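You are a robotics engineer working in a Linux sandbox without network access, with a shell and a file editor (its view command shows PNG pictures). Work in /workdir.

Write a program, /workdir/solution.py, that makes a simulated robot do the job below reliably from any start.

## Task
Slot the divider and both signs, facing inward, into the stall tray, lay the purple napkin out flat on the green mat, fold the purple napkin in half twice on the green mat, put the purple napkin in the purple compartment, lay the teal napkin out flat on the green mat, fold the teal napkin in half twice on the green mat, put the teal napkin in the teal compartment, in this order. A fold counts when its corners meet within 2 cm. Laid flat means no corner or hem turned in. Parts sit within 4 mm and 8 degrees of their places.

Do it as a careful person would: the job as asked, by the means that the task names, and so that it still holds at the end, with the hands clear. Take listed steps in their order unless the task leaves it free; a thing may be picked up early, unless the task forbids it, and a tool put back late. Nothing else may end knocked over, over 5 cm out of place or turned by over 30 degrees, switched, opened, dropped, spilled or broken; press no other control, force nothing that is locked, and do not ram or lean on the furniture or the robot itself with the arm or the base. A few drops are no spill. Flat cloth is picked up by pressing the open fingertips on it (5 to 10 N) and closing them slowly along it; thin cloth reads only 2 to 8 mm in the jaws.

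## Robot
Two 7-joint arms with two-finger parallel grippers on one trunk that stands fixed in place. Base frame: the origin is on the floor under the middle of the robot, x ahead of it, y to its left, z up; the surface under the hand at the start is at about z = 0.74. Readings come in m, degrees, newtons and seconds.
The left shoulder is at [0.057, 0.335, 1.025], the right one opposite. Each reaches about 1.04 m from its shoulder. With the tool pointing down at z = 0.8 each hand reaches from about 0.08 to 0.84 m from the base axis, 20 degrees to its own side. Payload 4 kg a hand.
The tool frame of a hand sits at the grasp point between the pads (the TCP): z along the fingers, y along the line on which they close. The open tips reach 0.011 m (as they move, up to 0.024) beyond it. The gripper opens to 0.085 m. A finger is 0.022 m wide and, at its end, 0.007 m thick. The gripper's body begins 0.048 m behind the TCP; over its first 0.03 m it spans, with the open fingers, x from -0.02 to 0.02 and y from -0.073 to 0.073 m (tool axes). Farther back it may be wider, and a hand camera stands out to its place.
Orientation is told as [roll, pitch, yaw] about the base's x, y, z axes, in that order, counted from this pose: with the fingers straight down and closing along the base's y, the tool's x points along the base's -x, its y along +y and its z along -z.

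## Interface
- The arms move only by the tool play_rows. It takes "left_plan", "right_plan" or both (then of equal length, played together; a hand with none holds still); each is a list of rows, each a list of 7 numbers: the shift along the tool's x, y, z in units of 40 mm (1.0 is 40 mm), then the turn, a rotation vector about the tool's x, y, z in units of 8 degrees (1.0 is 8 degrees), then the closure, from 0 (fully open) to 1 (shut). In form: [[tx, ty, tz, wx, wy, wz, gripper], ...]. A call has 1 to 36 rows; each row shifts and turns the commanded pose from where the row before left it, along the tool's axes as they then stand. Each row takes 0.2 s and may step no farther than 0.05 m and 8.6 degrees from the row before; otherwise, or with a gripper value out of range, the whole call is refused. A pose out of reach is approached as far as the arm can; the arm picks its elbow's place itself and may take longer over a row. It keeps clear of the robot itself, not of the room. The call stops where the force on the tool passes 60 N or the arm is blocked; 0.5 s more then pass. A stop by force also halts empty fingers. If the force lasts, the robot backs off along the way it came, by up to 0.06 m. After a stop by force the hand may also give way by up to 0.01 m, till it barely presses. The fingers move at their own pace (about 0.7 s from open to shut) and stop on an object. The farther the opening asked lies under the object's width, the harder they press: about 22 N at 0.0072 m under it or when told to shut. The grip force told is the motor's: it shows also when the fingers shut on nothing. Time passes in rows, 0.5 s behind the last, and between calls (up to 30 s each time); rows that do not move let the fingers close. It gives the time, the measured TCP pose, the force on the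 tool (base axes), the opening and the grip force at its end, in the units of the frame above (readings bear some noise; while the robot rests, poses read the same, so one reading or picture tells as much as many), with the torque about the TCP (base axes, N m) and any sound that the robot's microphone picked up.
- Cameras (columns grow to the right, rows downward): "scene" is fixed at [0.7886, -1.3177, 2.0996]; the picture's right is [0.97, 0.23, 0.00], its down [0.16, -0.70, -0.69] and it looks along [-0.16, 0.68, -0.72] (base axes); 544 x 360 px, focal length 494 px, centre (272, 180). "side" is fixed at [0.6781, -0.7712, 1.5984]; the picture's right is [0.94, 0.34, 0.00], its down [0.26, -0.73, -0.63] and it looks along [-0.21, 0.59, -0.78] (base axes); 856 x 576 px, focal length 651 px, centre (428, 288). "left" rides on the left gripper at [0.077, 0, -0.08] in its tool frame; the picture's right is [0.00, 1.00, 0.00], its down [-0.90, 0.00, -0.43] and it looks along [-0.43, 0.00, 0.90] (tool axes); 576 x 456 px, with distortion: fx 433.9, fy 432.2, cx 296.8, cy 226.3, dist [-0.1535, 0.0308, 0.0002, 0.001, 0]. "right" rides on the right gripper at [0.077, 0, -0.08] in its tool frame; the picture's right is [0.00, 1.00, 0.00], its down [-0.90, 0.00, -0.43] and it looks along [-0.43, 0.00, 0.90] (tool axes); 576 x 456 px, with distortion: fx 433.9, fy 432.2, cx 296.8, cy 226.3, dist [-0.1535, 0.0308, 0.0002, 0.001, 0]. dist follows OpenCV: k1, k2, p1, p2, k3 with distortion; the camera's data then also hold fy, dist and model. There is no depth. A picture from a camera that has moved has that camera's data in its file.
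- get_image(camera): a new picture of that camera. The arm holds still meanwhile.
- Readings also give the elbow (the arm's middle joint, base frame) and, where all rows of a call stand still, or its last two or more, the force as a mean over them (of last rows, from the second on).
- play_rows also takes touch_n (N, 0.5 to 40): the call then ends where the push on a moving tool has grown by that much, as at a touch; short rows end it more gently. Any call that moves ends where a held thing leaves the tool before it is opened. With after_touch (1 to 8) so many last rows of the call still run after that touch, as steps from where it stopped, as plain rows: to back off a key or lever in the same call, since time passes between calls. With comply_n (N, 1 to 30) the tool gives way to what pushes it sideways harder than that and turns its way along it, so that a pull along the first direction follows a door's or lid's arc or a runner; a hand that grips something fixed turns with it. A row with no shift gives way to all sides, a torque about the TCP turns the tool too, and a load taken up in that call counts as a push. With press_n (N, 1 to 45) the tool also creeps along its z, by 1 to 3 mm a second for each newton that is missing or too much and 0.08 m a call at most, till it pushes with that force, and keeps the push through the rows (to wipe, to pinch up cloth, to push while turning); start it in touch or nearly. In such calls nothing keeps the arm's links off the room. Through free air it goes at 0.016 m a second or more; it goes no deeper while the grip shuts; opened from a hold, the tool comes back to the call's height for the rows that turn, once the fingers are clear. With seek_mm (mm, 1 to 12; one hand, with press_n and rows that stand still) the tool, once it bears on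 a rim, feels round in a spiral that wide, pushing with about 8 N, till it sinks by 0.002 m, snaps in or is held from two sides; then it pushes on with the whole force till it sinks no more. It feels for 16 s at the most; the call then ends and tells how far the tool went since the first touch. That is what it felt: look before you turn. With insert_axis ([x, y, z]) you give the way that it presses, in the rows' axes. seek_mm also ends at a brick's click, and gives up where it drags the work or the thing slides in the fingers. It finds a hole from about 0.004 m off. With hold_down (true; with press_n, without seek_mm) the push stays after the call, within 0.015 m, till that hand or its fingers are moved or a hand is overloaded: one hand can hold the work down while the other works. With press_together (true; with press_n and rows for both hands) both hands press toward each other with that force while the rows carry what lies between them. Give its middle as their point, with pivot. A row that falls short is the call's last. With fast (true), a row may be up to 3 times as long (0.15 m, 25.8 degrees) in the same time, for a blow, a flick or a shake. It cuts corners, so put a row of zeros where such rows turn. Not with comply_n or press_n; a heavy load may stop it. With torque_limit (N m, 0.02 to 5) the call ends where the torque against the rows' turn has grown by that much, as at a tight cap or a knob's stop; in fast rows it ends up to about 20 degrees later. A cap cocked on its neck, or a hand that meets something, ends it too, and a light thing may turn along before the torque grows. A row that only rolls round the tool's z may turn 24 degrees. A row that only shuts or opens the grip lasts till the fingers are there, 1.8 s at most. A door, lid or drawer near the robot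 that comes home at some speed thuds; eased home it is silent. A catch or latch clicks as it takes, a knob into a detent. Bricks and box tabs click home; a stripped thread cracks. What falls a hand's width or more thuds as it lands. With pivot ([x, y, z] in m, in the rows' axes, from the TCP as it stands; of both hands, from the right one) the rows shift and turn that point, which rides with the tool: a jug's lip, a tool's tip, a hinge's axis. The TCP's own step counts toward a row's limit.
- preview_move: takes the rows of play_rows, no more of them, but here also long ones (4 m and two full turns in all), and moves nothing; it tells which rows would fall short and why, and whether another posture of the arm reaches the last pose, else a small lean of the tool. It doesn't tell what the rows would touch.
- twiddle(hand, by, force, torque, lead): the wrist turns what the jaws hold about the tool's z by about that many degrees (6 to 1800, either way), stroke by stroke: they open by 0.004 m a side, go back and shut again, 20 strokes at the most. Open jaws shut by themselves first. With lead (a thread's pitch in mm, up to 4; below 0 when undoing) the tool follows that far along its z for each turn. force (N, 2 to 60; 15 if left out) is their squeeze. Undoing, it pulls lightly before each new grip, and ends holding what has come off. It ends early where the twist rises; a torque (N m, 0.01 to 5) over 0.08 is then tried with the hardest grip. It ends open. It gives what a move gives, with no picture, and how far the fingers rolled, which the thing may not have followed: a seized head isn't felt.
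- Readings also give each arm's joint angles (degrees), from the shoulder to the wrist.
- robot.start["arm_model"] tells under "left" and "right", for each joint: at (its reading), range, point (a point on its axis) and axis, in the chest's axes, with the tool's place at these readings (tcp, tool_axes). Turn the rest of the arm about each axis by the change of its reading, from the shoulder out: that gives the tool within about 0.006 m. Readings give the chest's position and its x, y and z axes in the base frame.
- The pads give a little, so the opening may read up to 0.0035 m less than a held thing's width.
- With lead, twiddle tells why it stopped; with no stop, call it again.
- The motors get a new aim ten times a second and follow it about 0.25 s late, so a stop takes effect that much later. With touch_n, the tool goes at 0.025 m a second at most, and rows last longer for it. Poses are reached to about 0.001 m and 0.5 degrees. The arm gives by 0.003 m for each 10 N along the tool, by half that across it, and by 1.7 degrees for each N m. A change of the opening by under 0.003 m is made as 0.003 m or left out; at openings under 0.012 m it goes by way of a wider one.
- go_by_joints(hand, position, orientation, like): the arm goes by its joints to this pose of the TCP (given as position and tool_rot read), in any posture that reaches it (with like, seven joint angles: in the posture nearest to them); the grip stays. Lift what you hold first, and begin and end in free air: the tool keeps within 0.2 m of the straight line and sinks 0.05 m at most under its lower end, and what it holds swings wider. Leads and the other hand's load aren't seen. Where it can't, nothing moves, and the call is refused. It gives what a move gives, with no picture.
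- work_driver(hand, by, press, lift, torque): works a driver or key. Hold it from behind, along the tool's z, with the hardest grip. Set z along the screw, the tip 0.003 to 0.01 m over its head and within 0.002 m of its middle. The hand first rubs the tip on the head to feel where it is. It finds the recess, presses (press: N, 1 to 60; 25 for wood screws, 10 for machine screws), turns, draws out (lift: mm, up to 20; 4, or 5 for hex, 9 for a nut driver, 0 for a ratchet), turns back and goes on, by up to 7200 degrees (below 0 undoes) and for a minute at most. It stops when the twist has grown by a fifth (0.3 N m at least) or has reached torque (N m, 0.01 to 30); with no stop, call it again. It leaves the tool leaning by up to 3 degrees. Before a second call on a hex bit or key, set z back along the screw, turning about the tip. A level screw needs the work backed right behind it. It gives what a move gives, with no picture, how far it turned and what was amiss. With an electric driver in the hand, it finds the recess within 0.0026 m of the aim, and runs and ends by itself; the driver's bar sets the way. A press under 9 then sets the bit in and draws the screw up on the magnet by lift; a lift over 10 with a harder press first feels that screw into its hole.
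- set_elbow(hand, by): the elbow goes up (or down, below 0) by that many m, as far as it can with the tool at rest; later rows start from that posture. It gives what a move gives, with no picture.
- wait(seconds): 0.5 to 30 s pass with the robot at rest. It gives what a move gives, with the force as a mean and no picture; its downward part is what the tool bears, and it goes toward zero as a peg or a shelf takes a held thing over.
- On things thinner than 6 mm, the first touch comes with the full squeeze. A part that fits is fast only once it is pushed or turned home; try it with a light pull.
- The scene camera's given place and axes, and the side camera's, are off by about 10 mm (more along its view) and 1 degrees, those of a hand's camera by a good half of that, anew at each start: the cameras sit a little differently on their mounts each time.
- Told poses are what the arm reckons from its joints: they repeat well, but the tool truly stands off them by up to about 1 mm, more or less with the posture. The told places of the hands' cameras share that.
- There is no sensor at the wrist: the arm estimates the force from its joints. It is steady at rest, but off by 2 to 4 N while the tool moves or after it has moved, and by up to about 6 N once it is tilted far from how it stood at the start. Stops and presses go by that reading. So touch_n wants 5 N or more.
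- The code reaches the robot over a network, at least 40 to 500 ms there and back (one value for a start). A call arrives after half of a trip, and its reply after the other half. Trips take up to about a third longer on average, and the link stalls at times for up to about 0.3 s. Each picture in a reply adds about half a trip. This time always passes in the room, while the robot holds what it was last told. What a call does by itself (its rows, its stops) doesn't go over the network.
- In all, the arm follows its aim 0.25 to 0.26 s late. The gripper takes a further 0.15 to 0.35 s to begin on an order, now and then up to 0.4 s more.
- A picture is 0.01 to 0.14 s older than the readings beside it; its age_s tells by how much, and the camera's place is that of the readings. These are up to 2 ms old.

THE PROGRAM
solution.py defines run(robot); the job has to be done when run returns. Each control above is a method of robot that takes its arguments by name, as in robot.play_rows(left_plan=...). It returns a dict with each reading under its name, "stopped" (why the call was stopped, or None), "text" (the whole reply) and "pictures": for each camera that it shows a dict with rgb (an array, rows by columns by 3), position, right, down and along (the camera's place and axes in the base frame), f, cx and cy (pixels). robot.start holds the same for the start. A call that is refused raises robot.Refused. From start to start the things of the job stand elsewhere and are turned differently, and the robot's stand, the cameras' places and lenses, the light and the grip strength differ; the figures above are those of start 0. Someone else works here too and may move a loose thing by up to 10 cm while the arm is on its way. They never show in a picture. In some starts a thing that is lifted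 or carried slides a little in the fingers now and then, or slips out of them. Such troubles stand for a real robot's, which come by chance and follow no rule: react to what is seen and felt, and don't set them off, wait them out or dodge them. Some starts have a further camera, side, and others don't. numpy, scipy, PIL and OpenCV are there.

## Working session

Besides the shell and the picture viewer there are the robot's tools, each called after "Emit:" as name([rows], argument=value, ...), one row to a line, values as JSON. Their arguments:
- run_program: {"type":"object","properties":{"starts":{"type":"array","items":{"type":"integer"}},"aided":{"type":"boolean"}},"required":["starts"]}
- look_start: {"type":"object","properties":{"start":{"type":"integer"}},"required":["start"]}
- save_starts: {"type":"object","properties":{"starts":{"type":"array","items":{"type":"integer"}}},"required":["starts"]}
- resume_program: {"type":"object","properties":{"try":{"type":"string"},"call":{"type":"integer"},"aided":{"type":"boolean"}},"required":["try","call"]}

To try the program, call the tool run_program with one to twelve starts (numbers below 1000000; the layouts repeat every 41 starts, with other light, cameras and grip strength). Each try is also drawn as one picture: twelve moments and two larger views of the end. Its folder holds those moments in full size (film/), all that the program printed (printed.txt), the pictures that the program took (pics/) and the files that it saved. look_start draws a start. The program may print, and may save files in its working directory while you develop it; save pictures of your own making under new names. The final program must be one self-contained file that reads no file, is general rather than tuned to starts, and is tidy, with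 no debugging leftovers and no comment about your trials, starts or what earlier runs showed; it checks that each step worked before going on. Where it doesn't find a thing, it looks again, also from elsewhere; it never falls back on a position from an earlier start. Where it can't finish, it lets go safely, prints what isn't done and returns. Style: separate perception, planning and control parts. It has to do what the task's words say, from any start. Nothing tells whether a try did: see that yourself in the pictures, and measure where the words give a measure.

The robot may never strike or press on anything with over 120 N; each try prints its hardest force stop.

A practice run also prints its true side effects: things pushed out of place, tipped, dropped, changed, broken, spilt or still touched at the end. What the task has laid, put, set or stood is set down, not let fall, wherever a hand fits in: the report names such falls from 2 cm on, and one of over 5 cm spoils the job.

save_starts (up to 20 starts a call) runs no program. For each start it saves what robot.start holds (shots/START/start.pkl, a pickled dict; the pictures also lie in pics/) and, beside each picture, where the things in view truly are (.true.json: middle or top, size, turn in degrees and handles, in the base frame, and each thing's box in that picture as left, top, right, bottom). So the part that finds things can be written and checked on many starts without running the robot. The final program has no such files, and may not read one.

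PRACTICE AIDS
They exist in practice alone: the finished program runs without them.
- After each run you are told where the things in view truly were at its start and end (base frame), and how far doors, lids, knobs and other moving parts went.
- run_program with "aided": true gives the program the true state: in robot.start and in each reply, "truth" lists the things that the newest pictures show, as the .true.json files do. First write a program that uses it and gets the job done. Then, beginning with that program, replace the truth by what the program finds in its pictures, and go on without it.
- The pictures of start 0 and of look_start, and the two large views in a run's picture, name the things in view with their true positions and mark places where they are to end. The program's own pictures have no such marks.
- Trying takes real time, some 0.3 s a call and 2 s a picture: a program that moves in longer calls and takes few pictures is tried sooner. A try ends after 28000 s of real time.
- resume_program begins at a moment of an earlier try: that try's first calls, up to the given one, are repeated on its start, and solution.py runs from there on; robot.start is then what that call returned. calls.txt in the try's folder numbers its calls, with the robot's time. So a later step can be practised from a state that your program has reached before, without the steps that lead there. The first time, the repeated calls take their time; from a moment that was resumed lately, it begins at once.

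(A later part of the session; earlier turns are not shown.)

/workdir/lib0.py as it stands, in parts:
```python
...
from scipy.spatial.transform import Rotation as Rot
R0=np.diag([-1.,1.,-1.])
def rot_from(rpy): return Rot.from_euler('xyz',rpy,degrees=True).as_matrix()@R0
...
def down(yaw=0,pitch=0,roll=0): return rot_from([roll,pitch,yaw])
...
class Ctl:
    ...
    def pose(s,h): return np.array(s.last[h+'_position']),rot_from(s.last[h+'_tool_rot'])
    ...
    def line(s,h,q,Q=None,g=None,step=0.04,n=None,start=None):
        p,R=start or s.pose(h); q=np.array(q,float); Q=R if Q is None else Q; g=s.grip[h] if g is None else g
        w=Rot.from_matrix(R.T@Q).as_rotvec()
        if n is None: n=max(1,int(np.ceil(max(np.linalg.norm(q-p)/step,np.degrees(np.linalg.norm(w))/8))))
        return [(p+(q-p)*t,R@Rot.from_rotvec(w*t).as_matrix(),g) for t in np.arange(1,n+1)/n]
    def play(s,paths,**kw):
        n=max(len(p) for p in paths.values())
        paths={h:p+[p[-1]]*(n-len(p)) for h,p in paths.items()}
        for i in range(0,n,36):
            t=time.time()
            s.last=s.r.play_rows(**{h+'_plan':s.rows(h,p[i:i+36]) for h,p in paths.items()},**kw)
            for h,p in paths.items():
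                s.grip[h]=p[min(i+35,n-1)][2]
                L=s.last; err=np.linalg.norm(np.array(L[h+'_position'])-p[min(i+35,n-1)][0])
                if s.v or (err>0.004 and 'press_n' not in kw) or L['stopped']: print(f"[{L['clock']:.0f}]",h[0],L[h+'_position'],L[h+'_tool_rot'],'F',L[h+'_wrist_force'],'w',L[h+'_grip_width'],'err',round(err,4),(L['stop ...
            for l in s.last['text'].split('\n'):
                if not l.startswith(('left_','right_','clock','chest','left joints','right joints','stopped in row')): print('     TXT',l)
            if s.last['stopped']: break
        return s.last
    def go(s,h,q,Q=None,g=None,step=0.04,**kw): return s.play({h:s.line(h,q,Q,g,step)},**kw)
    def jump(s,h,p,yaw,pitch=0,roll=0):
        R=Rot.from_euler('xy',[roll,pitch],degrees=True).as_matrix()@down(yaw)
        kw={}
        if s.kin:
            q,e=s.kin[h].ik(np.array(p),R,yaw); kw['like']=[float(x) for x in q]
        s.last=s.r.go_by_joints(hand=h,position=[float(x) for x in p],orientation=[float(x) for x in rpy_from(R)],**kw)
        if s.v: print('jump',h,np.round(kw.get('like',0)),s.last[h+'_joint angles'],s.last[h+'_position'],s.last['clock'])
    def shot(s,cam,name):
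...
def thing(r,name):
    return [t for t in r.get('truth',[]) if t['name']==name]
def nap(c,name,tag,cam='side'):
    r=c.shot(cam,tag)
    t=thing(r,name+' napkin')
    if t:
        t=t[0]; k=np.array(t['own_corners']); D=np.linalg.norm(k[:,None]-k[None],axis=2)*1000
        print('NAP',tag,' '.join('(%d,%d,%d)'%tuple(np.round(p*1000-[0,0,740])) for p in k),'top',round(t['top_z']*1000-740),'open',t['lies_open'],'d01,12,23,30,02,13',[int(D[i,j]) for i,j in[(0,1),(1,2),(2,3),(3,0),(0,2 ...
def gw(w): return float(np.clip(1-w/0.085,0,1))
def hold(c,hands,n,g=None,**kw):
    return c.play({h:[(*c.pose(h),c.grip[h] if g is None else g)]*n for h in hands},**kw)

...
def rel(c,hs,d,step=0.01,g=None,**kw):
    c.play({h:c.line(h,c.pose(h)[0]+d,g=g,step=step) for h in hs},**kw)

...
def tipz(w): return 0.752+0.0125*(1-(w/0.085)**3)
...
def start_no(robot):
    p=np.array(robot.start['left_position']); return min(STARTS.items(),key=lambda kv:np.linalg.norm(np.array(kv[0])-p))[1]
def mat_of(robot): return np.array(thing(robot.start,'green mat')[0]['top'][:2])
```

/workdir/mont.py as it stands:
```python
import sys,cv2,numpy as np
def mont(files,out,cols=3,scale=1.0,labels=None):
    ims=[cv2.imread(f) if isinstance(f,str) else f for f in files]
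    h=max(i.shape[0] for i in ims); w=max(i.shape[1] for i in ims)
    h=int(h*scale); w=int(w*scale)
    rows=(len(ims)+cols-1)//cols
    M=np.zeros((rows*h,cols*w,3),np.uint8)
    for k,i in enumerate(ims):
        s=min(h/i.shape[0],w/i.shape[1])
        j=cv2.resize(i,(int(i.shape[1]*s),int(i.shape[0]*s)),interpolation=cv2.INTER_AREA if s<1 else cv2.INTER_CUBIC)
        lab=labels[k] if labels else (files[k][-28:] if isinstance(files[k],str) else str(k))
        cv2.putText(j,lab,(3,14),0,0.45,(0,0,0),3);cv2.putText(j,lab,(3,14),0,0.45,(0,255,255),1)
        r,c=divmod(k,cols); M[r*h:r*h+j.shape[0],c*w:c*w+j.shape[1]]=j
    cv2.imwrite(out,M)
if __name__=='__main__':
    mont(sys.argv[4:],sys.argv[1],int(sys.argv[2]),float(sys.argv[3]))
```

View /workdir/v/a.jpg

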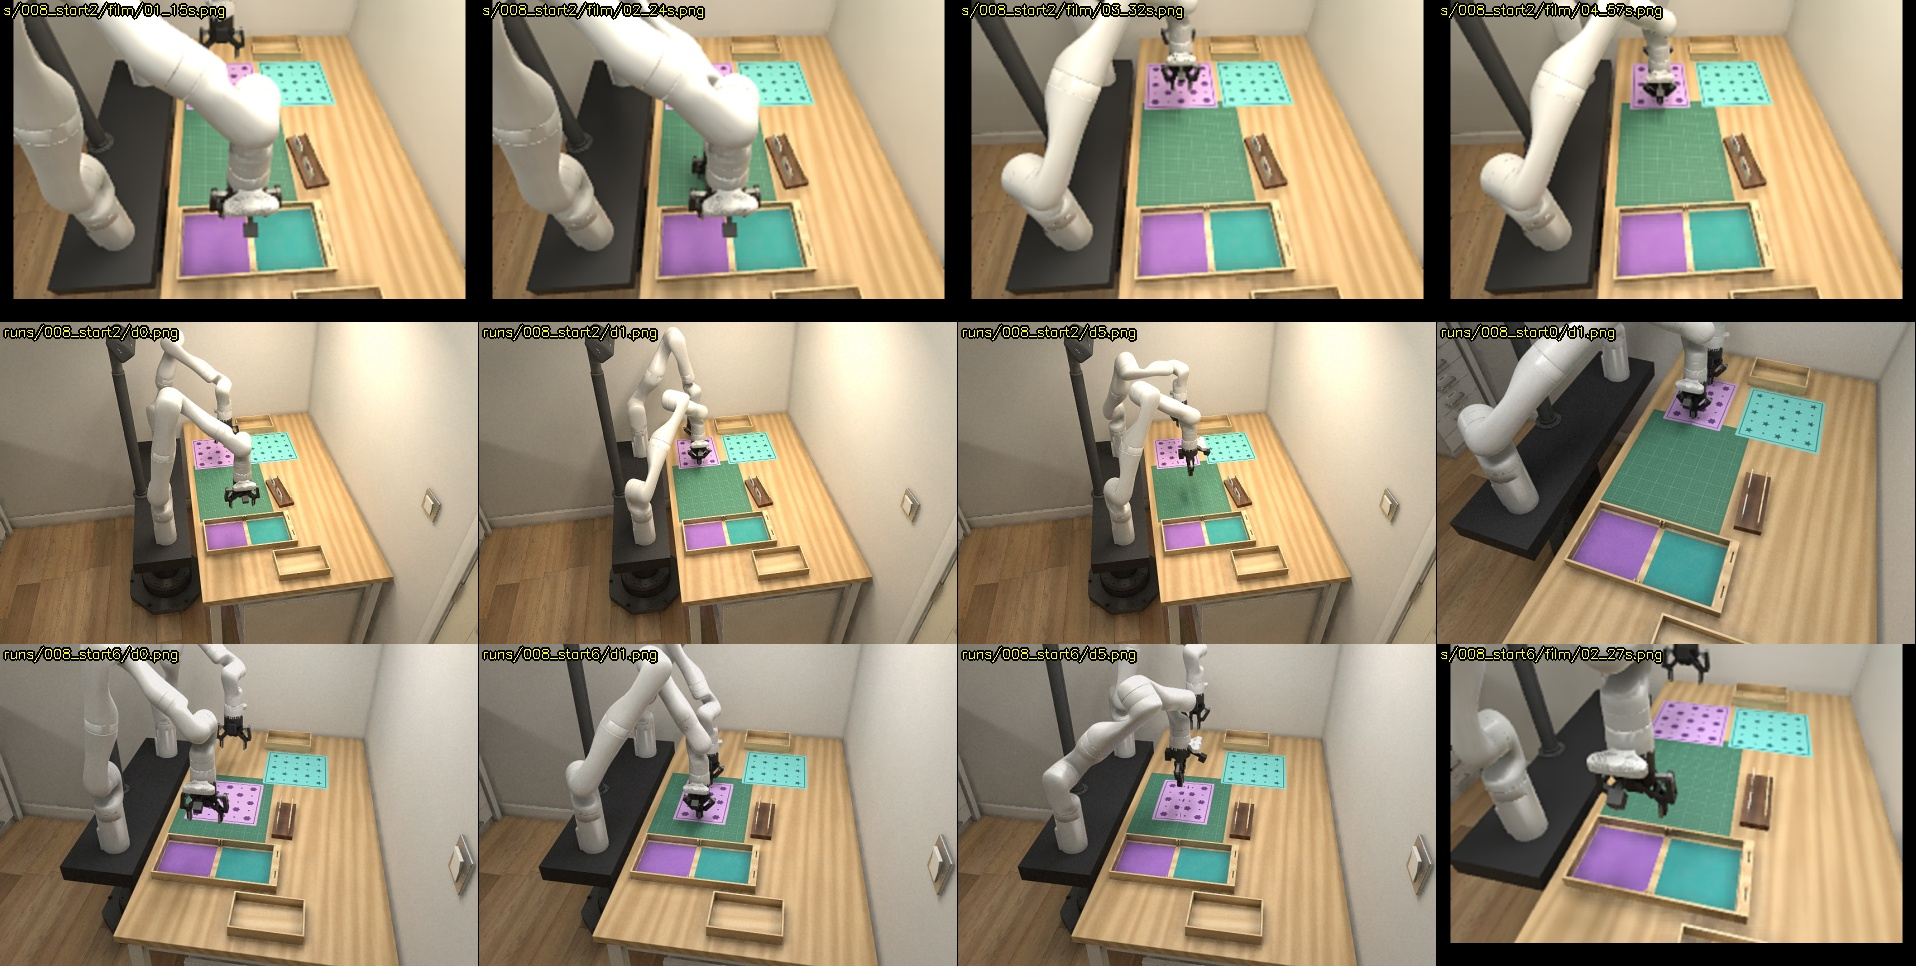

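```bash
cd /workdir; python3 - <<'E'
import cv2,pickle,numpy as np
from mont import mont
r=lambda n:cv2.imread('runs/'+n+'.png')
mont([r('008_start2/d5')[195:275,340:460],r('008_start6/d5')[230:330,330:480],r('008_start6/d5r'),r('008_start2/e5r')],'v/a.jpg',2,1.3)
for s in range(0,41,2):
    d=pickle.load(open(f'shots/{s}/start.pkl','rb'))
    print(s,np.round(d['left_joint angles']).astype(int),np.round(d['right_joint angles']).astype(int),d['arm_model']['left']['axis'][0],d['arm_model']['right']['axis'][0])
E
```

```text
0 [-31  34 -52  83  27  76 157] [ -28    5   14   98   -1   77 -138] [0.0, 0.0, -1.0] [0.0, 0.0, 1.0]
2 [  29   29   47   88  -22   73 -159] [-14  17 -48  88  12  80 145] [0.0, 0.0, -1.0] [0.0, 0.0, 1.0]
4 [-43  41 -73  85  39  83 149] [  7  34 -33  70  18  81 141] [0.0, 0.0, -1.0] [0.0, 0.0, 1.0]
6 [ -3  18 -21  81   7  82 162] [-16  28 -51  79  22  83 146] [0.0, 0.0, -1.0] [0.0, 0.0, 1.0]
8 [-31  34 -64  81  31  84 148] [  1  20 -37  83  12  81 142] [0.0, 0.0, -1.0] [0.0, 0.0, 1.0]
10 [-29  37 -73  86  36  83 135] [-18  30 -56  79  25  84 143] [0.0, 0.0, -1.0] [0.0, 0.0, 1.0]
12 [ -8  19 -25  88   8  75 162] [-19  19 -58  84  16  86 142] [0.0, 0.0, -1.0] [0.0, 0.0, 1.0]
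14 [  17   19   47   88  -14   79 -149] [ 20  23 -19  77   7  82 142] [0.0, 0.0, -1.0] [0.0, 0.0, 1.0]
16 [-13  20 -33  84  11  79 159] [  7  19 -30  80   9  84 144] [0.0, 0.0, -1.0] [0.0, 0.0, 1.0]
18 [  -6   28   40   76  -18   82 -135] [  16   30   51   84  -24   77 -144] [0.0, 0.0, -1.0] [0.0, 0.0, 1.0]
20 [  22   23   39   85  -15   77 -162] [ -19   24   24   80  -10   79 -137] [0.0, 0.0, -1.0] [0.0, 0.0, 1.0]
22 [-28  33 -70  81  31  87 140] [ -43    5    2   95    0   80 -135] [0.0, 0.0, -1.0] [0.0, 0.0, 1.0]
24 [  17   33   37   78  -20   76 -160] [ -9  31 -46  78  22  80 143] [0.0, 0.0, -1.0] [0.0, 0.0, 1.0]
26 [136 -44  79  85  44 101 129] [ -16   24   28   73  -11   86 -137] [0.0, 0.0, -1.0] [0.0, 0.0, 1.0]
28 [  42   25   71   88  -24   83 -150] [ -9  33 -46  83  24  75 141] [0.0, 0.0, -1.0] [0.0, 0.0, 1.0]
30 [  58   25   79   87  -24   88 -160] [ -8  18 -44  84  13  84 143] [0.0, 0.0, -1.0] [0.0, 0.0, 1.0]
32 [-37  42 -68  82  39  82 148] [  4  19 -32  80  10  85 144] [0.0, 0.0, -1.0] [0.0, 0.0, 1.0]
34 [-12  29 -43  88  21  71 146] [ -8  18 -45  86  12  82 144] [0.0, 0.0, -1.0] [0.0, 0.0, 1.0]
36 [-14  29 -49  79  21  82 146] [ -5  19 -42  83  13  83 142] [0.0, 0.0, -1.0] [0.0, 0.0, 1.0]
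38 [-10  23 -32  89  13  72 156] [-13  31 -51  80  24  80 143] [0.0, 0.0, -1.0] [0.0, 0.0, 1.0]
40 [-21  23 -48  82  17  82 153] [  5  19 -33  79  10  85 143] [0.0, 0.0, -1.0] [0.0, 0.0, 1.0]
```

View /workdir/v/a.jpg

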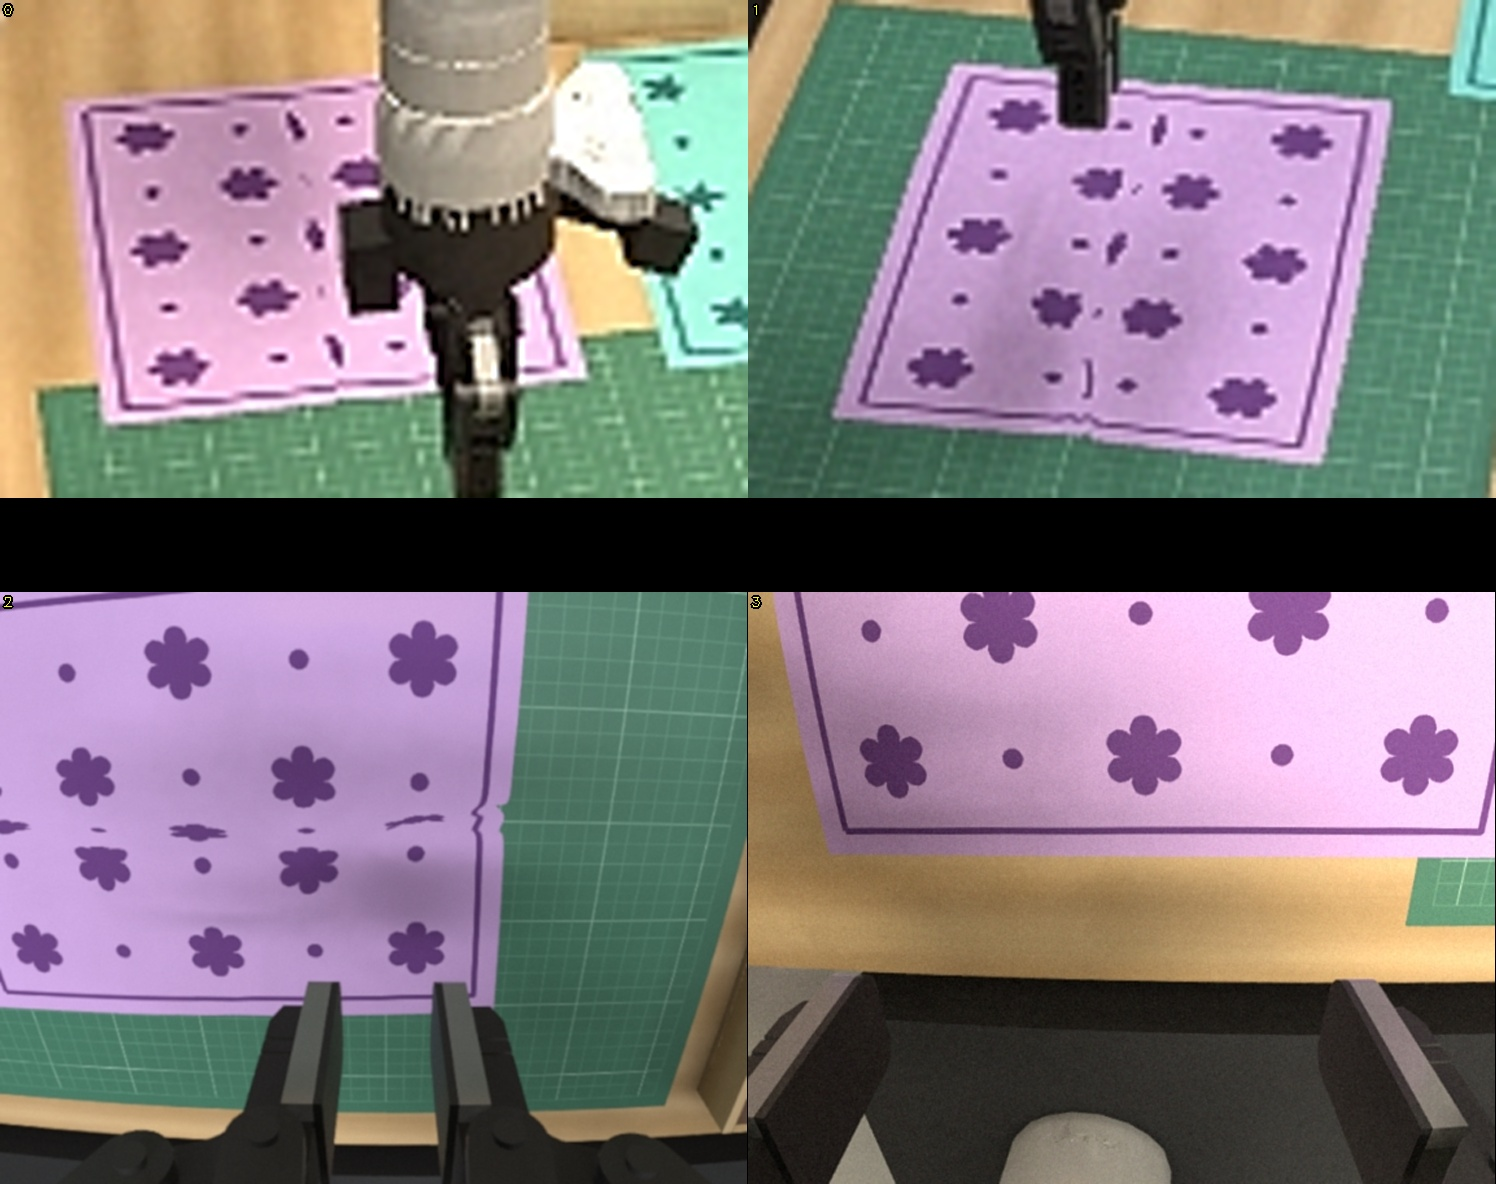

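```bash
cd /workdir; python3 - <<'E'
s=open('lib0.py').read()
s=s.replace("R0=np.diag","""def print(*a):
    with open('log.txt','a') as f: f.write(' '.join(str(x) for x in a)+'\\n')
R0=np.diag""",1)
s=s.replace("'stopped in row')","'stopped in row','stops so')")
s=s.replace("        if s.v: print('jump'","        print('jump'")
s+='''
def napt(c,name,tag):
    t=thing(c.last,name+' napkin')
    if not t: print('NAP',tag,'not seen'); return
    t=t[0];k=np.array(t['own_corners']); D=np.linalg.norm(k[:,None]-k[None],axis=2)*1000
    print('NAP',tag,' '.join('(%d,%d,%d)'%tuple(np.round(p*1000-[0,0,740])) for p in k),'top',round(t['top_z']*1000-740),'open',t['lies_open'],[int(D[i,j]) for i,j in[(0,1),(1,2),(2,3),(3,0),(0,2),(1,3)]]); return t
def turn(c,h,p,yaw):
    """by rows, the way joint 7 allows"""
    p0,R=c.pose(h); q=c.last[h+'_joint angles']; sg=1 if h=='right' else -1
    y0=np.degrees(np.arctan2(-R[1,0],-R[0,0])); sh=np.array([0.06,0.33*-sg]); b=np.degrees(np.arctan2(*(p0[:2]-sh)[::-1]))
    est=180+b+sg*q[6]; y0+=360*np.round((est-y0)/360)
    n=int(max(abs(yaw-y0)/8,np.linalg.norm(p-p0)/0.04))+1
    c.play({h:[(p0+(np.array(p)-p0)*t,down(y0+(yaw-y0)*t),c.grip[h]) for t in np.arange(1,n+1)/n]})
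    print('turn',h,round(y0),yaw,np.round(c.last[h+'_joint angles']))
def slide(c,h,a,b,Ra,Rb=None,f=5,step=0.012):
    c.go(h,[*a,0.82],Ra,0); c.go(h,[*a,0.756]); hold(c,[h],5,press_n=f)
    print('slide0',c.last[h+'_position'],c.last[h+'_wrist_force'])
    c.play({h:[(*c.pose(h),0)]*4+c.line(h,[*b,c.pose(h)[0][2]],Rb,step=step)},press_n=f)
    print('slide1',c.last[h+'_position'],c.last[h+'_wrist_force'])
    c.go(h,[*b,0.85])
def touch(c,spec,w,f):
    hs=list(spec)
    c.play({h:c.line(h,[*spec[h][0][:2],0.83],spec[h][1],gw(w)) for h in hs})
    c.play({h:c.line(h,[*spec[h][0][:2],tipz(w)+0.005],spec[h][1]) for h in hs})
    c.play({h:[(*c.pose(h),c.grip[h])]*6 for h in hs},press_n=f)
    print('touch',[(c.last[h+'_position'][2],c.last[h+'_wrist_force'][2]) for h in hs])
def close(c,hs,ws,f):
    c.play({h:[(*c.pose(h),c.grip[h])]*2+[(*c.pose(h),gw(w)) for w in ws] for h in hs},press_n=f)
    print('close',round(c.last['clock'],1),[(c.last[h+'_grip_width'],c.last[h+'_position'][2],c.last[h+'_wrist_force'][2]) for h in hs])
'''
open('lib0.py','w').write(s)
E
cat > ex6.py <<'E'
def run(robot):
    c=Ctl(robot); s=start_no(robot); m=mat_of(robot)
    w,f,dw,off,edge,dyaw={0:(0.06,7,0.004,0,0.015,0),2:(0.085,7,0.004,0,0.015,0),6:(0.06,12,0.004,0,0.025,0),7:(0.06,7,0.004,0.011,0.025,0),12:(0.06,7,0.012,0,0.02,0),16:(0.06,7,0.004,0,0.02,20)}[s]
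    t=thing(robot.start,'purple napkin')[0]; a=np.array(t['centre'][:2])
    turn(c,'right',[m[0],m[1]-0.35,0.95],90)
    turn(c,'left',[a[0],a[1]-0.1,0.95],270)
    slide(c,'left',a+[0,-0.14+edge],m+[0,-0.14+edge],down(270))
    c.go('left',[m[0],m[1]+0.2,0.9]); napt(c,'purple','pre')
    t=nap(c,'purple','d0'); x,y,_=t['centre']; x+=off
    H=['left','right']; c.yaw={'left':270,'right':90}
    touch(c,{'left':([x,y+0.11],down(270+dyaw)),'right':([x,y-0.11],down(90+dyaw))},w,f)
    cur=w
    for i,to in enumerate([w-0.012,w-0.024,0.024,0.012]):
        close(c,H,list(np.arange(cur-dw,to-1e-4,-dw)),f); cur=to
        nap(c,'purple',f'p{i}','left')
    close(c,H,[0,0],f); nap(c,'purple','p4','left')
    rel(c,H,[0,0,0.04]); nap(c,'purple','p5','left'); print([c.last[h+'_grip_width'] for h in H])
E
cat lib0.py ex6.py > solution.py
```

```text
(no output)
```

Emit:
run_program(starts=[0,2,6,7,12,16], aided=true)

```text
start 0: the program ran to its end; ended at 47 s after 24 calls; force stops 0; side effects: wn purple napkin is still touched; picture: runs/009_start0/film.png
truly, at the start (base frame, m): plywood divider middle [0.717, -0.116, 0.767], turned -87.0 degrees; stall sign middle [0.671, -0.07, 0.776], turned -87.0 degrees; stall sign middle [0.675, -0.166, 0.776], turned -87.0 degrees; purple napkin middle [0.42, 0.29, 0.74], its own corners [[0.28, 0.43, 0.74], [0.28, 0.15, 0.74], [0.56, 0.15, 0.74], [0.56, 0.43, 0.74]], 100% lying open; green mat top [0.45, -0.035, 0.74], turned -90.0 degrees; purple compartment top [0.38, -0.37, 0.745], turned -90.0 degrees; teal napkin middle [0.72, 0.29, 0.74], its own corners [[0.58, 0.43, 0.74], [0.58, 0.15, 0.74], [0.86, 0.15, 0.74], [0.86, 0.43, 0.74]], 100% lying open; teal compartment top [0.571, -0.37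, 0.745], turned -90.0 degrees; stall tray middle [0.485, -0.37, 0.757], turned -90.0 degrees
truly, at the end (base frame, m): plywood divider middle [0.717, -0.116, 0.767], turned -87.0 degrees; stall sign middle [0.671, -0.07, 0.776], turned -87.0 degrees; stall sign middle [0.675, -0.166, 0.776], turned -87.0 degrees; purple napkin middle [0.453, -0.034, 0.755], its own corners [[0.354, 0.106, 0.74], [0.354, -0.174, 0.74], [0.555, -0.174, 0.74], [0.549, 0.106, 0.74]], 75% lying open; green mat top [0.45, -0.035, 0.74], turned -90.0 degrees; purple compartment top [0.38, -0.37, 0.745], turned -90.0 degrees; teal napkin middle [0.72, 0.29, 0.74], its own corners [[0.58, 0.43, 0.74], [0.582, 0.15, 0.74], [0.86, 0.15, 0.74], [0.86, 0.43, 0.74]], 100% lying open; teal compartment top [0.571, -0.37, 0.745], turned -90.0 degrees; stall tray middle [0.485, -0.37, 0.757], turned -90.0 degrees; sign block middle [0.695, -0.117, 0.75], turned -87.0 degrees

start 2: the program ran to its end; ended at 53 s after 24 calls; force stops 0; side effects: wn purple napkin is still touched; picture: runs/009_start2/film.png
truly, at the start (base frame, m): plywood divider middle [0.657, -0.111, 0.767], turned -81.0 degrees; stall sign middle [0.606, -0.07, 0.776], turned -81.0 degrees; stall sign middle [0.62, -0.165, 0.776], turned -81.0 degrees; purple napkin middle [0.37, 0.29, 0.74], its own corners [[0.23, 0.43, 0.74], [0.23, 0.15, 0.74], [0.51, 0.15, 0.74], [0.51, 0.43, 0.74]], 100% lying open; green mat top [0.4, -0.035, 0.74], turned -90.0 degrees; purple compartment top [0.331, -0.37, 0.745], turned -90.0 degrees; teal napkin middle [0.67, 0.29, 0.74], its own corners [[0.53, 0.43, 0.74], [0.53, 0.15, 0.74], [0.81, 0.15, 0.74], [0.81, 0.43, 0.74]], 100% lying open; teal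 compartment top [0.522, -0.37, 0.745], turned -90.0 degrees; stall tray middle [0.435, -0.37, 0.757], turned -90.0 degrees; sign block middle [0.635, -0.115, 0.75], turned -81.0 degrees
truly, at the end (base frame, m): plywood divider middle [0.657, -0.111, 0.767], turned -81.0 degrees; stall sign middle [0.606, -0.07, 0.776], turned -81.0 degrees; stall sign middle [0.62, -0.165, 0.776], turned -81.0 degrees; purple napkin middle [0.401, -0.034, 0.758], its own corners [[0.319, 0.106, 0.74], [0.318, -0.174, 0.74], [0.49, -0.171, 0.74], [0.481, 0.108, 0.74]], 63% lying open; green mat top [0.4, -0.035, 0.74], turned -90.0 degrees; purple compartment top [0.331, -0.37, 0.745], turned -90.0 degrees; teal napkin middle [0.67, 0.29, 0.74], its own corners [[0.53, 0.43, 0.74], [0.532, 0.15, 0.74], [0.81, 0.15, 0.74], [0.81, 0.43, 0.74]], 100% lying open; teal compartment top [0.522, -0.37, 0.745], turned -90.0 degrees; stall tray middle [0.435, -0.37, 0.757], turned -90.0 degrees; sign block middle [0.635, -0.115, 0.75], turned -81.0 degrees

start 6: the program ran to its end; ended at 50 s after 24 calls; force stops 0; side effects: none; picture: runs/009_start6/film.png
truly, at the start (base frame, m): plywood divider middle [0.662, -0.104, 0.767], turned -91.0 degrees; stall sign middle [0.619, -0.055, 0.776], turned -91.0 degrees; stall sign middle [0.617, -0.151, 0.776], turned -91.0 degrees; purple napkin middle [0.37, 0.29, 0.74], its own corners [[0.23, 0.43, 0.74], [0.23, 0.15, 0.74], [0.51, 0.15, 0.74], [0.51, 0.43, 0.74]], 100% lying open; green mat top [0.4, -0.035, 0.74], turned -90.0 degrees; purple compartment top [0.331, -0.37, 0.745], turned -90.0 degrees; teal napkin middle [0.67, 0.29, 0.74], its own corners [[0.53, 0.43, 0.74], [0.53, 0.15, 0.74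], [0.81, 0.15, 0.74], [0.81, 0.43, 0.74]], 100% lying open; teal compartment top [0.522, -0.37, 0.745], turned -90.0 degrees; stall tray middle [0.435, -0.37, 0.757], turned -90.0 degrees; sign block middle [0.64, -0.103, 0.75], turned -91.0 degrees
truly, at the end (base frame, m): plywood divider middle [0.662, -0.104, 0.767], turned -91.0 degrees; stall sign middle [0.619, -0.055, 0.776], turned -91.0 degrees; stall sign middle [0.617, -0.151, 0.776], turned -91.0 degrees; purple napkin middle [0.401, -0.035, 0.741], its own corners [[0.292, 0.105, 0.74], [0.293, -0.175, 0.74], [0.511, -0.175, 0.74], [0.509, 0.104, 0.74]], 83% lying open; purple compartment top [0.331, -0.37, 0.745], turned -90.0 degrees; teal napkin middle [0.67, 0.29, 0.74], its own corners [[0.53, 0.43, 0.74], [0.532, 0.151, 0.74], [0.81, 0.15, 0.74], [0.81, 0.43, 0.74]], 100% lying open; teal compartment top [0.522, -0.37, 0.745], turned -90.0 degrees; stall tray middle [0.435, -0.37, 0.757], turned -90.0 degrees; sign block middle [0.64, -0.103, 0.75], turned -91.0 degrees

start 7: the program ran to its end; ended at 63 s after 24 calls; force stops 0; side effects: none; picture: runs/009_start7/film.png
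truly, at the start (base frame, m): plywood divider middle [0.657, -0.096, 0.767], turned -82.0 degrees; stall sign middle [0.607, -0.054, 0.776], turned -82.0 degrees; stall sign middle [0.62, -0.149, 0.776], turned -82.0 degrees; purple napkin middle [0.37, 0.29, 0.74], its own corners [[0.23, 0.43, 0.74], [0.23, 0.15, 0.74], [0.51, 0.15, 0.74], [0.51, 0.43, 0.74]], 100% lying open; green mat top [0.4, -0.035, 0.74], turned -90.0 degrees; purple compartment top [0.33, -0.37, 0.745], turned -90.0 degrees; teal napkin middle [0.67, 0.29, 0.74], its own corners [[0.53, 0.43, 0.74], [0.53, 0.15, 0.74], [0.81, 0.15, 0.74], [0.81, 0.43, 0.74]], 100% lying open; teal compartment top [0.521, -0.37, 0.745], turned -90.0 degrees; sign block middle [0.635, -0.099, 0.75], turned -82.0 degrees; stall tray middle [0.435, -0.37, 0.757], turned -90.0 degrees
truly, at the end (base frame, m): plywood divider middle [0.657, -0.096, 0.767], turned -82.0 degrees; stall sign middle [0.607, -0.054, 0.776], turned -82.0 degrees; stall sign middle [0.62, -0.149, 0.776], turned -82.0 degrees; purple napkin middle [0.402, -0.032, 0.741], its own corners [[0.284, 0.102, 0.741], [0.292, -0.149, 0.74], [0.52, -0.165, 0.74], [0.501, 0.112, 0.74]], 79% lying open; green mat top [0.4, -0.035, 0.74], turned -90.0 degrees; purple compartment top [0.33, -0.37, 0.745], turned -90.0 degrees; teal napkin middle [0.67, 0.29, 0.74], its own corners [[0.53, 0.43, 0.74], [0.53, 0.15, 0.74], [0.81, 0.15, 0.74], [0.81, 0.43, 0.74]], 100% lying open; teal compartment top [0.521, -0.37, 0.745], turned -90.0 degrees; stall tray middle [0.435, -0.37, 0.757], turned -90.0 degrees; sign block middle [0.635, -0.099, 0.75], turned -82.0 degrees

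start 12: the program ran to its end; ended at 65 s after 24 calls; force stops 0; side effects: wn purple napkin is still touched; picture: runs/009_start12/film.png
truly, at the start (base frame, m): plywood divider middle [0.657, -0.117, 0.767], turned -96.0 degrees; stall sign middle [0.618, -0.065, 0.776], turned -96.0 degrees; stall sign middle [0.608, -0.16, 0.776], turned -96.0 degrees; purple napkin middle [0.37, 0.29, 0.74], its own corners [[0.23, 0.43, 0.74], [0.23, 0.15, 0.74], [0.51, 0.15, 0.74], [0.51, 0.43, 0.74]], 100% lying open; green mat top [0.4, -0.035, 0.74], turned -90.0 degrees; purple compartment top [0.33, -0.37, 0.745], turned -90.0 degrees; teal napkin middle [0.67, 0.29, 0.74], its own corners [[0.53, 0.43, 0.74], [0.53, 0.15, 0.74], [0.81, 0.15, 0.74], [0.81, 0.43, 0.74]], 100% lying open; teal compartment top [0.521, -0.37, 0.745], turned -90.0 degrees; stall tray middle [0.435, -0.37, 0.757], turned -90.0 degrees; sign block middle [0.635, -0.115, 0.75], turned -96.0 degrees
truly, at the end (base frame, m): plywood divider middle [0.657, -0.117, 0.767], turned -96.0 degrees; stall sign middle [0.618, -0.065, 0.776], turned -96.0 degrees; stall sign middle [0.608, -0.16, 0.776], turned -96.0 degrees; purple napkin middle [0.399, -0.034, 0.754], its own corners [[0.305, 0.106, 0.74], [0.304, -0.173, 0.74], [0.496, -0.173, 0.74], [0.49, 0.107, 0.74]], 71% lying open; purple compartment top [0.33, -0.37, 0.745], turned -90.0 degrees; teal napkin middle [0.67, 0.29, 0.74], its own corners [[0.53, 0.43, 0.74], [0.531, 0.15, 0.74], [0.81, 0.15, 0.74], [0.81, 0.43, 0.74]], 100% lying open; teal compartment top [0.521, -0.37, 0.745], turned -90.0 degrees; stall tray middle [0.435, -0.37, 0.757], turned -90.0 degrees; sign block middle [0.635,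 -0.115, 0.75], turned -96.0 degrees

start 16: the program ran to its end; ended at 61 s after 24 calls; force stops 0; side effects: wn purple napkin is still touched; picture: runs/009_start16/film.png
truly, at the start (base frame, m): plywood divider middle [0.712, -0.095, 0.767], turned -90.0 degrees; stall sign middle [0.668, -0.047, 0.776], turned -90.0 degrees; stall sign middle [0.668, -0.143, 0.776], turned -90.0 degrees; purple napkin middle [0.42, 0.29, 0.74], its own corners [[0.28, 0.43, 0.74], [0.28, 0.15, 0.74], [0.56, 0.15, 0.74], [0.56, 0.43, 0.74]], 100% lying open; green mat top [0.45, -0.035, 0.74], turned -90.0 degrees; purple compartment top [0.38, -0.37, 0.745], turned -90.0 degrees; teal napkin middle [0.72, 0.29, 0.74], its own corners [[0.58, 0.43, 0.74], [0.58, 0.15, 0.74], [0.86, 0.15, 0.74], [0.86, 0.43, 0.74]], 100% lying open; teal compartment top [0.571, -0.37, 0.745], turned -90.0 degrees; sign block middle [0.69, -0.095, 0.75], turned -90.0 degrees; stall tray middle [0.485, -0.37, 0.757], turned -90.0 degrees
truly, at the end (base frame, m): plywood divider middle [0.712, -0.095, 0.767], turned -90.0 degrees; stall sign middle [0.668, -0.047, 0.776], turned -90.0 degrees; stall sign middle [0.668, -0.143, 0.776], turned -90.0 degrees; purple napkin middle [0.453, -0.035, 0.756], its own corners [[0.361, 0.116, 0.74], [0.361, -0.163, 0.74], [0.547, -0.187, 0.74], [0.55, 0.093, 0.74]], 69% lying open; purple compartment top [0.38, -0.37, 0.745], turned -90.0 degrees; teal napkin middle [0.72, 0.29, 0.74], its own corners [[0.58, 0.43, 0.74], [0.582, 0.15, 0.74], [0.86, 0.15, 0.74], [0.86, 0.43, 0.74]], 100% lying open; teal compartment top [0.571, -0.37, 0.745], turned -90.0 degrees; stall tray middle [0.485, -0.37, 0.757], turned -90.0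 degrees; sign block middle [0.69, -0.095, 0.75], turned -90.0 degrees
```

```bash
cd /workdir; for d in $(ls -d runs/009*); do echo $d; cut -c1-170 $d/log.txt | sed 's/([0-9,-]*) //g'; done; python3 mont.py v/a.jpg 6 0.55 $(ls runs/009*/p?.png)
```

```text
runs/009_start0
turn right 0 90 [-13.  18.  -6. 104.   2.  58. -84.]
turn left 0 270 [  26.   17.    5.  106.   -2.   58. -110.]
slide0 [0.421, 0.1648, 0.752] [0.0, 1.9, 5.0]
slide1 [0.4516, -0.1601, 0.7523] [0.0, 2.5, 4.3]
NAP pre top 0 open 1.0 [280, 280, 279, 277, 395, 393]
NAP d0 top 0 open 1.0 d01,12,23,30,02,13 [280, 280, 279, 277, 395, 393]
touch [(0.76, 7.1), (0.7602, 7.2)]
close 32.3 [(0.0483, 0.7625, 7.5), (0.0476, 0.7627, 9.3)]
NAP p0 top 1 open 0.99 d01,12,23,30,02,13 [280, 266, 279, 259, 384, 382]
close 34.4 [(0.0357, 0.7644, 8.6), (0.0357, 0.7643, 8.6)]
NAP p1 top 12 open 0.95 d01,12,23,30,02,13 [279, 254, 280, 250, 377, 376]
close 36.8 [(0.0235, 0.7654, 6.9), (0.0231, 0.7653, 5.8)]
NAP p2 top 15 open 0.89 d01,12,23,30,02,13 [280, 242, 279, 238, 369, 367]
close 38.9 [(0.0112, 0.7657, 7.9), (0.0109, 0.7656, 6.2)]
NAP p3 top 15 open 0.84 d01,12,23,30,02,13 [280, 229, 279, 226, 360, 359]
close 45.2 [(0.002, 0.7655, 6.7), (0.002, 0.7654, 8.0)]
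NAP p4 top 14 open 0.79 d01,12,23,30,02,13 [279, 217, 279, 213, 353, 351]
[47] l [0.4518, 0.0762, 0.8009] [0.4, -0.2, -90.1] F [-1.7, 2.1, 1.6] w 0.002 err 0.0047 
NAP p5 top 49 open 0.75 d01,12,23,30,02,13 [279, 202, 280, 196, 345, 341]
[0.002, 0.002]
runs/009_start12
turn right 360 90 [-12.  12.  -3. 113.   1.  56. -81.]
turn left 0 270 [  34.   11.   12.  114.   -3.   55. -111.]
slide0 [0.3703, 0.1694, 0.7516] [-0.8, -0.1, 2.6]
slide1 [0.3983, -0.1549, 0.7512] [-2.5, 1.3, 3.9]
NAP pre top 0 open 1.0 [280, 280, 280, 279, 395, 395]
NAP d0 top 0 open 1.0 d01,12,23,30,02,13 [280, 280, 280, 279, 395, 395]
touch [(0.7592, 7.5), (0.7597, 5.9)]
close 40.9 [(0.0473, 0.762, 8.3), (0.0464, 0.7626, 8.6)]
NAP p0 top 11 open 0.98 d01,12,23,30,02,13 [280, 265, 280, 265, 386, 384]
close 44.3 [(0.0336, 0.7637, 5.9), (0.0365, 0.7641, 5.9)]
NAP p1 top 14 open 0.93 d01,12,23,30,02,13 [280, 255, 280, 251, 378, 376]
close 47.8 [(0.0235, 0.7647, 4.8), (0.0232, 0.765, 8.5)]
NAP p2 top 14 open 0.92 d01,12,23,30,02,13 [280, 242, 280, 241, 369, 369]
close 54.8 [(0.0104, 0.765, 7.5), (0.0099, 0.7653, 6.3)]
NAP p3 top 15 open 0.87 d01,12,23,30,02,13 [280, 229, 279, 228, 361, 360]
close 61.9 [(0.002, 0.7648, 7.3), (0.002, 0.7651, 6.7)]
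NAP p4 top 15 open 0.81 d01,12,23,30,02,13 [280, 217, 279, 216, 353, 353]
NAP p5 top 52 open 0.71 d01,12,23,30,02,13 [279, 192, 280, 186, 338, 336]
[0.002, 0.002]
runs/009_start16
turn right 360 90 [  9.  18.  23. 105.  -8.  59. -73.]
turn left 0 270 [  32.   17.   13.  106.   -4.   58. -107.]
slide0 [0.4198, 0.1699, 0.7524] [-0.3, 1.8, 4.7]
slide1 [0.4507, -0.155, 0.7531] [-0.1, 2.6, 6.2]
NAP pre top 0 open 1.0 [279, 280, 279, 277, 395, 394]
NAP d0 top 0 open 1.0 d01,12,23,30,02,13 [279, 280, 279, 277, 395, 394]
touch [(0.7605, 7.8), (0.7598, 7.3)]
close 39.4 [(0.048, 0.7634, 7.7), (0.0475, 0.7622, 7.3)]
NAP p0 top 0 open 1.0 d01,12,23,30,02,13 [280, 267, 279, 266, 390, 382]
close 41.7 [(0.0365, 0.7649, 6.5), (0.0365, 0.7636, 9.1)]
NAP p1 top 3 open 0.93 d01,12,23,30,02,13 [280, 258, 279, 255, 386, 372]
close 44.4 [(0.0235, 0.7659, 7.5), (0.0235, 0.7648, 8.0)]
NAP p2 top 13 open 0.89 d01,12,23,30,02,13 [280, 244, 279, 242, 380, 360]
close 51.2 [(0.0115, 0.7664, 6.7), (0.0113, 0.7651, 8.4)]
NAP p3 top 18 open 0.84 d01,12,23,30,02,13 [278, 230, 278, 227, 374, 345]
close 57.9 [(0.0019, 0.7659, 6.7), (0.0019, 0.7649, 6.5)]
NAP p4 top 19 open 0.79 d01,12,23,30,02,13 [279, 218, 279, 216, 370, 335]
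[61] l [0.4516, 0.0755, 0.8016] [-0.3, 0.2, -70.0] F [0.4, -0.5, -1.9] w 0.0019 err 0.0047 
[61] r [0.4507, -0.144, 0.8009] [0.1, -0.2, 110.2] F [0.3, -0.4, 0.2] w 0.0019 err 0.0041 
NAP p5 top 48 open 0.69 d01,12,23,30,02,13 [279, 187, 280, 190, 355, 318]
[0.0019, 0.0019]
runs/009_start2
turn right 360 90 [ -7.  12.   3. 113.  -1.  56. -80.]
turn left 360 270 [  45.   11.   24.  114.   -6.   56. -107.]
slide0 [0.3703, 0.1644, 0.7517] [0.7, 2.9, 5.5]
slide1 [0.4005, -0.1604, 0.7518] [-2.1, 2.2, 4.2]
NAP pre top 0 open 1.0 [280, 280, 280, 279, 395, 395]
NAP d0 top 0 open 1.0 d01,12,23,30,02,13 [280, 280, 280, 279, 395, 395]
touch [(0.7517, 8.0), (0.751, 7.1)]
close 35.9 [(0.0729, 0.7564, 7.7), (0.0729, 0.7558, 6.5)]
NAP p0 top 8 open 0.98 d01,12,23,30,02,13 [280, 266, 280, 266, 386, 385]
close 38.5 [(0.0608, 0.7598, 7.1), (0.0605, 0.7592, 7.5)]
NAP p1 top 10 open 0.95 d01,12,23,30,02,13 [280, 253, 280, 254, 378, 376]
close 42.1 [(0.025, 0.765, 6.5), (0.0246, 0.7643, 6.9)]
NAP p2 top 22 open 0.81 d01,12,23,30,02,13 [280, 217, 279, 217, 354, 353]
close 44.5 [(0.0113, 0.7653, 6.8), (0.0109, 0.7647, 6.7)]
NAP p3 top 26 open 0.76 d01,12,23,30,02,13 [280, 205, 279, 204, 346, 345]
close 51.1 [(0.002, 0.7652, 5.5), (0.0016, 0.7645, 6.4)]
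NAP p4 top 28 open 0.73 d01,12,23,30,02,13 [279, 195, 280, 194, 340, 340]
NAP p5 top 65 open 0.63 d01,12,23,30,02,13 [280, 174, 279, 163, 326, 325]
[0.002, 0.0016]
runs/009_start6
turn right 360 90 [ -5.  12.   5. 113.  -1.  55. -79.]
turn left 0 270 [  35.   11.   13.  114.   -3.   56. -110.]
slide0 [0.3699, 0.1742, 0.752] [-0.4, 1.7, 5.8]
slide1 [0.4011, -0.1504, 0.7525] [1.1, 3.4, 6.2]
NAP pre top 0 open 1.0 [280, 280, 280, 278, 395, 394]
NAP d0 top 0 open 1.0 d01,12,23,30,02,13 [280, 280, 280, 278, 395, 394]
touch [(0.76, 12.0), (0.7593, 11.6)]
close 38.0 [(0.0488, 0.7625, 12.1), (0.0492, 0.7617, 13.1)]
NAP p0 top 0 open 1.0 d01,12,23,30,02,13 [281, 268, 280, 265, 387, 386]
close 40.6 [(0.0363, 0.7643, 12.5), (0.0368, 0.7635, 12.4)]
NAP p1 top 7 open 0.95 d01,12,23,30,02,13 [280, 256, 279, 252, 377, 377]
close 43.4 [(0.0248, 0.7653, 10.7), (0.0248, 0.7644, 13.2)]
NAP p2 top 6 open 0.89 d01,12,23,30,02,13 [279, 244, 279, 240, 370, 368]
close 45.9 [(0.0124, 0.7657, 11.3), (0.0124, 0.765, 11.5)]
NAP p3 top 11 open 0.84 d01,12,23,30,02,13 [280, 231, 279, 228, 362, 360]
close 48.6 [(0.0, 0.7655, 10.5), (0.0, 0.7646, 11.1)]
NAP p4 top 14 open 0.78 d01,12,23,30,02,13 [279, 210, 278, 206, 349, 345]
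[50] l [0.4, 0.076, 0.7824] [0.1, -0.2, -89.9] F [0.7, 0.5, -0.8] w 0.0 err 0.0232 stopped in row 3 (left hand): the held thing left the tool; the comman
[50] r [0.4012, -0.1436, 0.7821] [-0.3, -0.2, 90.2] F [-0.9, -0.1, -1.3] w 0.0 err 0.0225 stopped in row 3 (left hand): the held thing left the tool; the comman
NAP p5 top 13 open 0.83 d01,12,23,30,02,13 [280, 218, 279, 217, 355, 352]
[0.0, 0.0]
runs/009_start7
turn right 360 90 [  4.  12.  16. 113.  -4.  56. -76.]
turn left 0 270 [  26.   11.    3.  114.   -1.   55. -114.]
slide0 [0.3707, 0.1747, 0.7517] [-1.3, 1.2, 6.2]
slide1 [0.3974, -0.15, 0.7519] [-0.6, 3.3, 5.4]
NAP pre top 14 open 0.99 [251, 275, 278, 279, 392, 373]
NAP d0 top 14 open 0.99 d01,12,23,30,02,13 [251, 275, 278, 279, 392, 373]
touch [(0.7597, 6.7), (0.7601, 8.0)]
close 40.3 [(0.0485, 0.7621, 7.8), (0.0485, 0.7626, 7.4)]
NAP p0 top 11 open 0.94 d01,12,23,30,02,13 [254, 261, 278, 266, 383, 364]
close 43.4 [(0.0355, 0.764, 8.3), (0.0355, 0.7642, 8.6)]
NAP p1 top 11 open 0.9 d01,12,23,30,02,13 [253, 248, 279, 253, 374, 355]
close 46.4 [(0.0235, 0.7649, 9.3), (0.0235, 0.7651, 6.7)]
NAP p2 top 11 open 0.84 d01,12,23,30,02,13 [253, 236, 279, 242, 367, 347]
close 54.1 [(0.012, 0.7653, 5.7), (0.0113, 0.7655, 6.7)]
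NAP p3 top 12 open 0.8 d01,12,23,30,02,13 [253, 224, 279, 230, 358, 340]
close 61.0 [(0.0, 0.7649, 8.1), (0.0005, 0.7652, 6.1)]
NAP p4 top 11 open 0.75 d01,12,23,30,02,13 [251, 213, 277, 208, 348, 326]
[63] l [0.4068, 0.0755, 0.7799] [0.1, 0.3, -89.7] F [0.8, 0.4, 0.6] w 0.0 err 0.025 stopped in row 3 (right hand): the held thing left the tool; the comma
[63] r [0.4073, -0.1443, 0.7814] [-0.2, -0.3, 90.3] F [0.8, 0.0, -1.2] w 0.0 err 0.0238 stopped in row 3 (right hand): the held thing left the tool; the comma
NAP p5 top 13 open 0.79 d01,12,23,30,02,13 [251, 228, 277, 217, 356, 334]
[0.0, 0.0]
```

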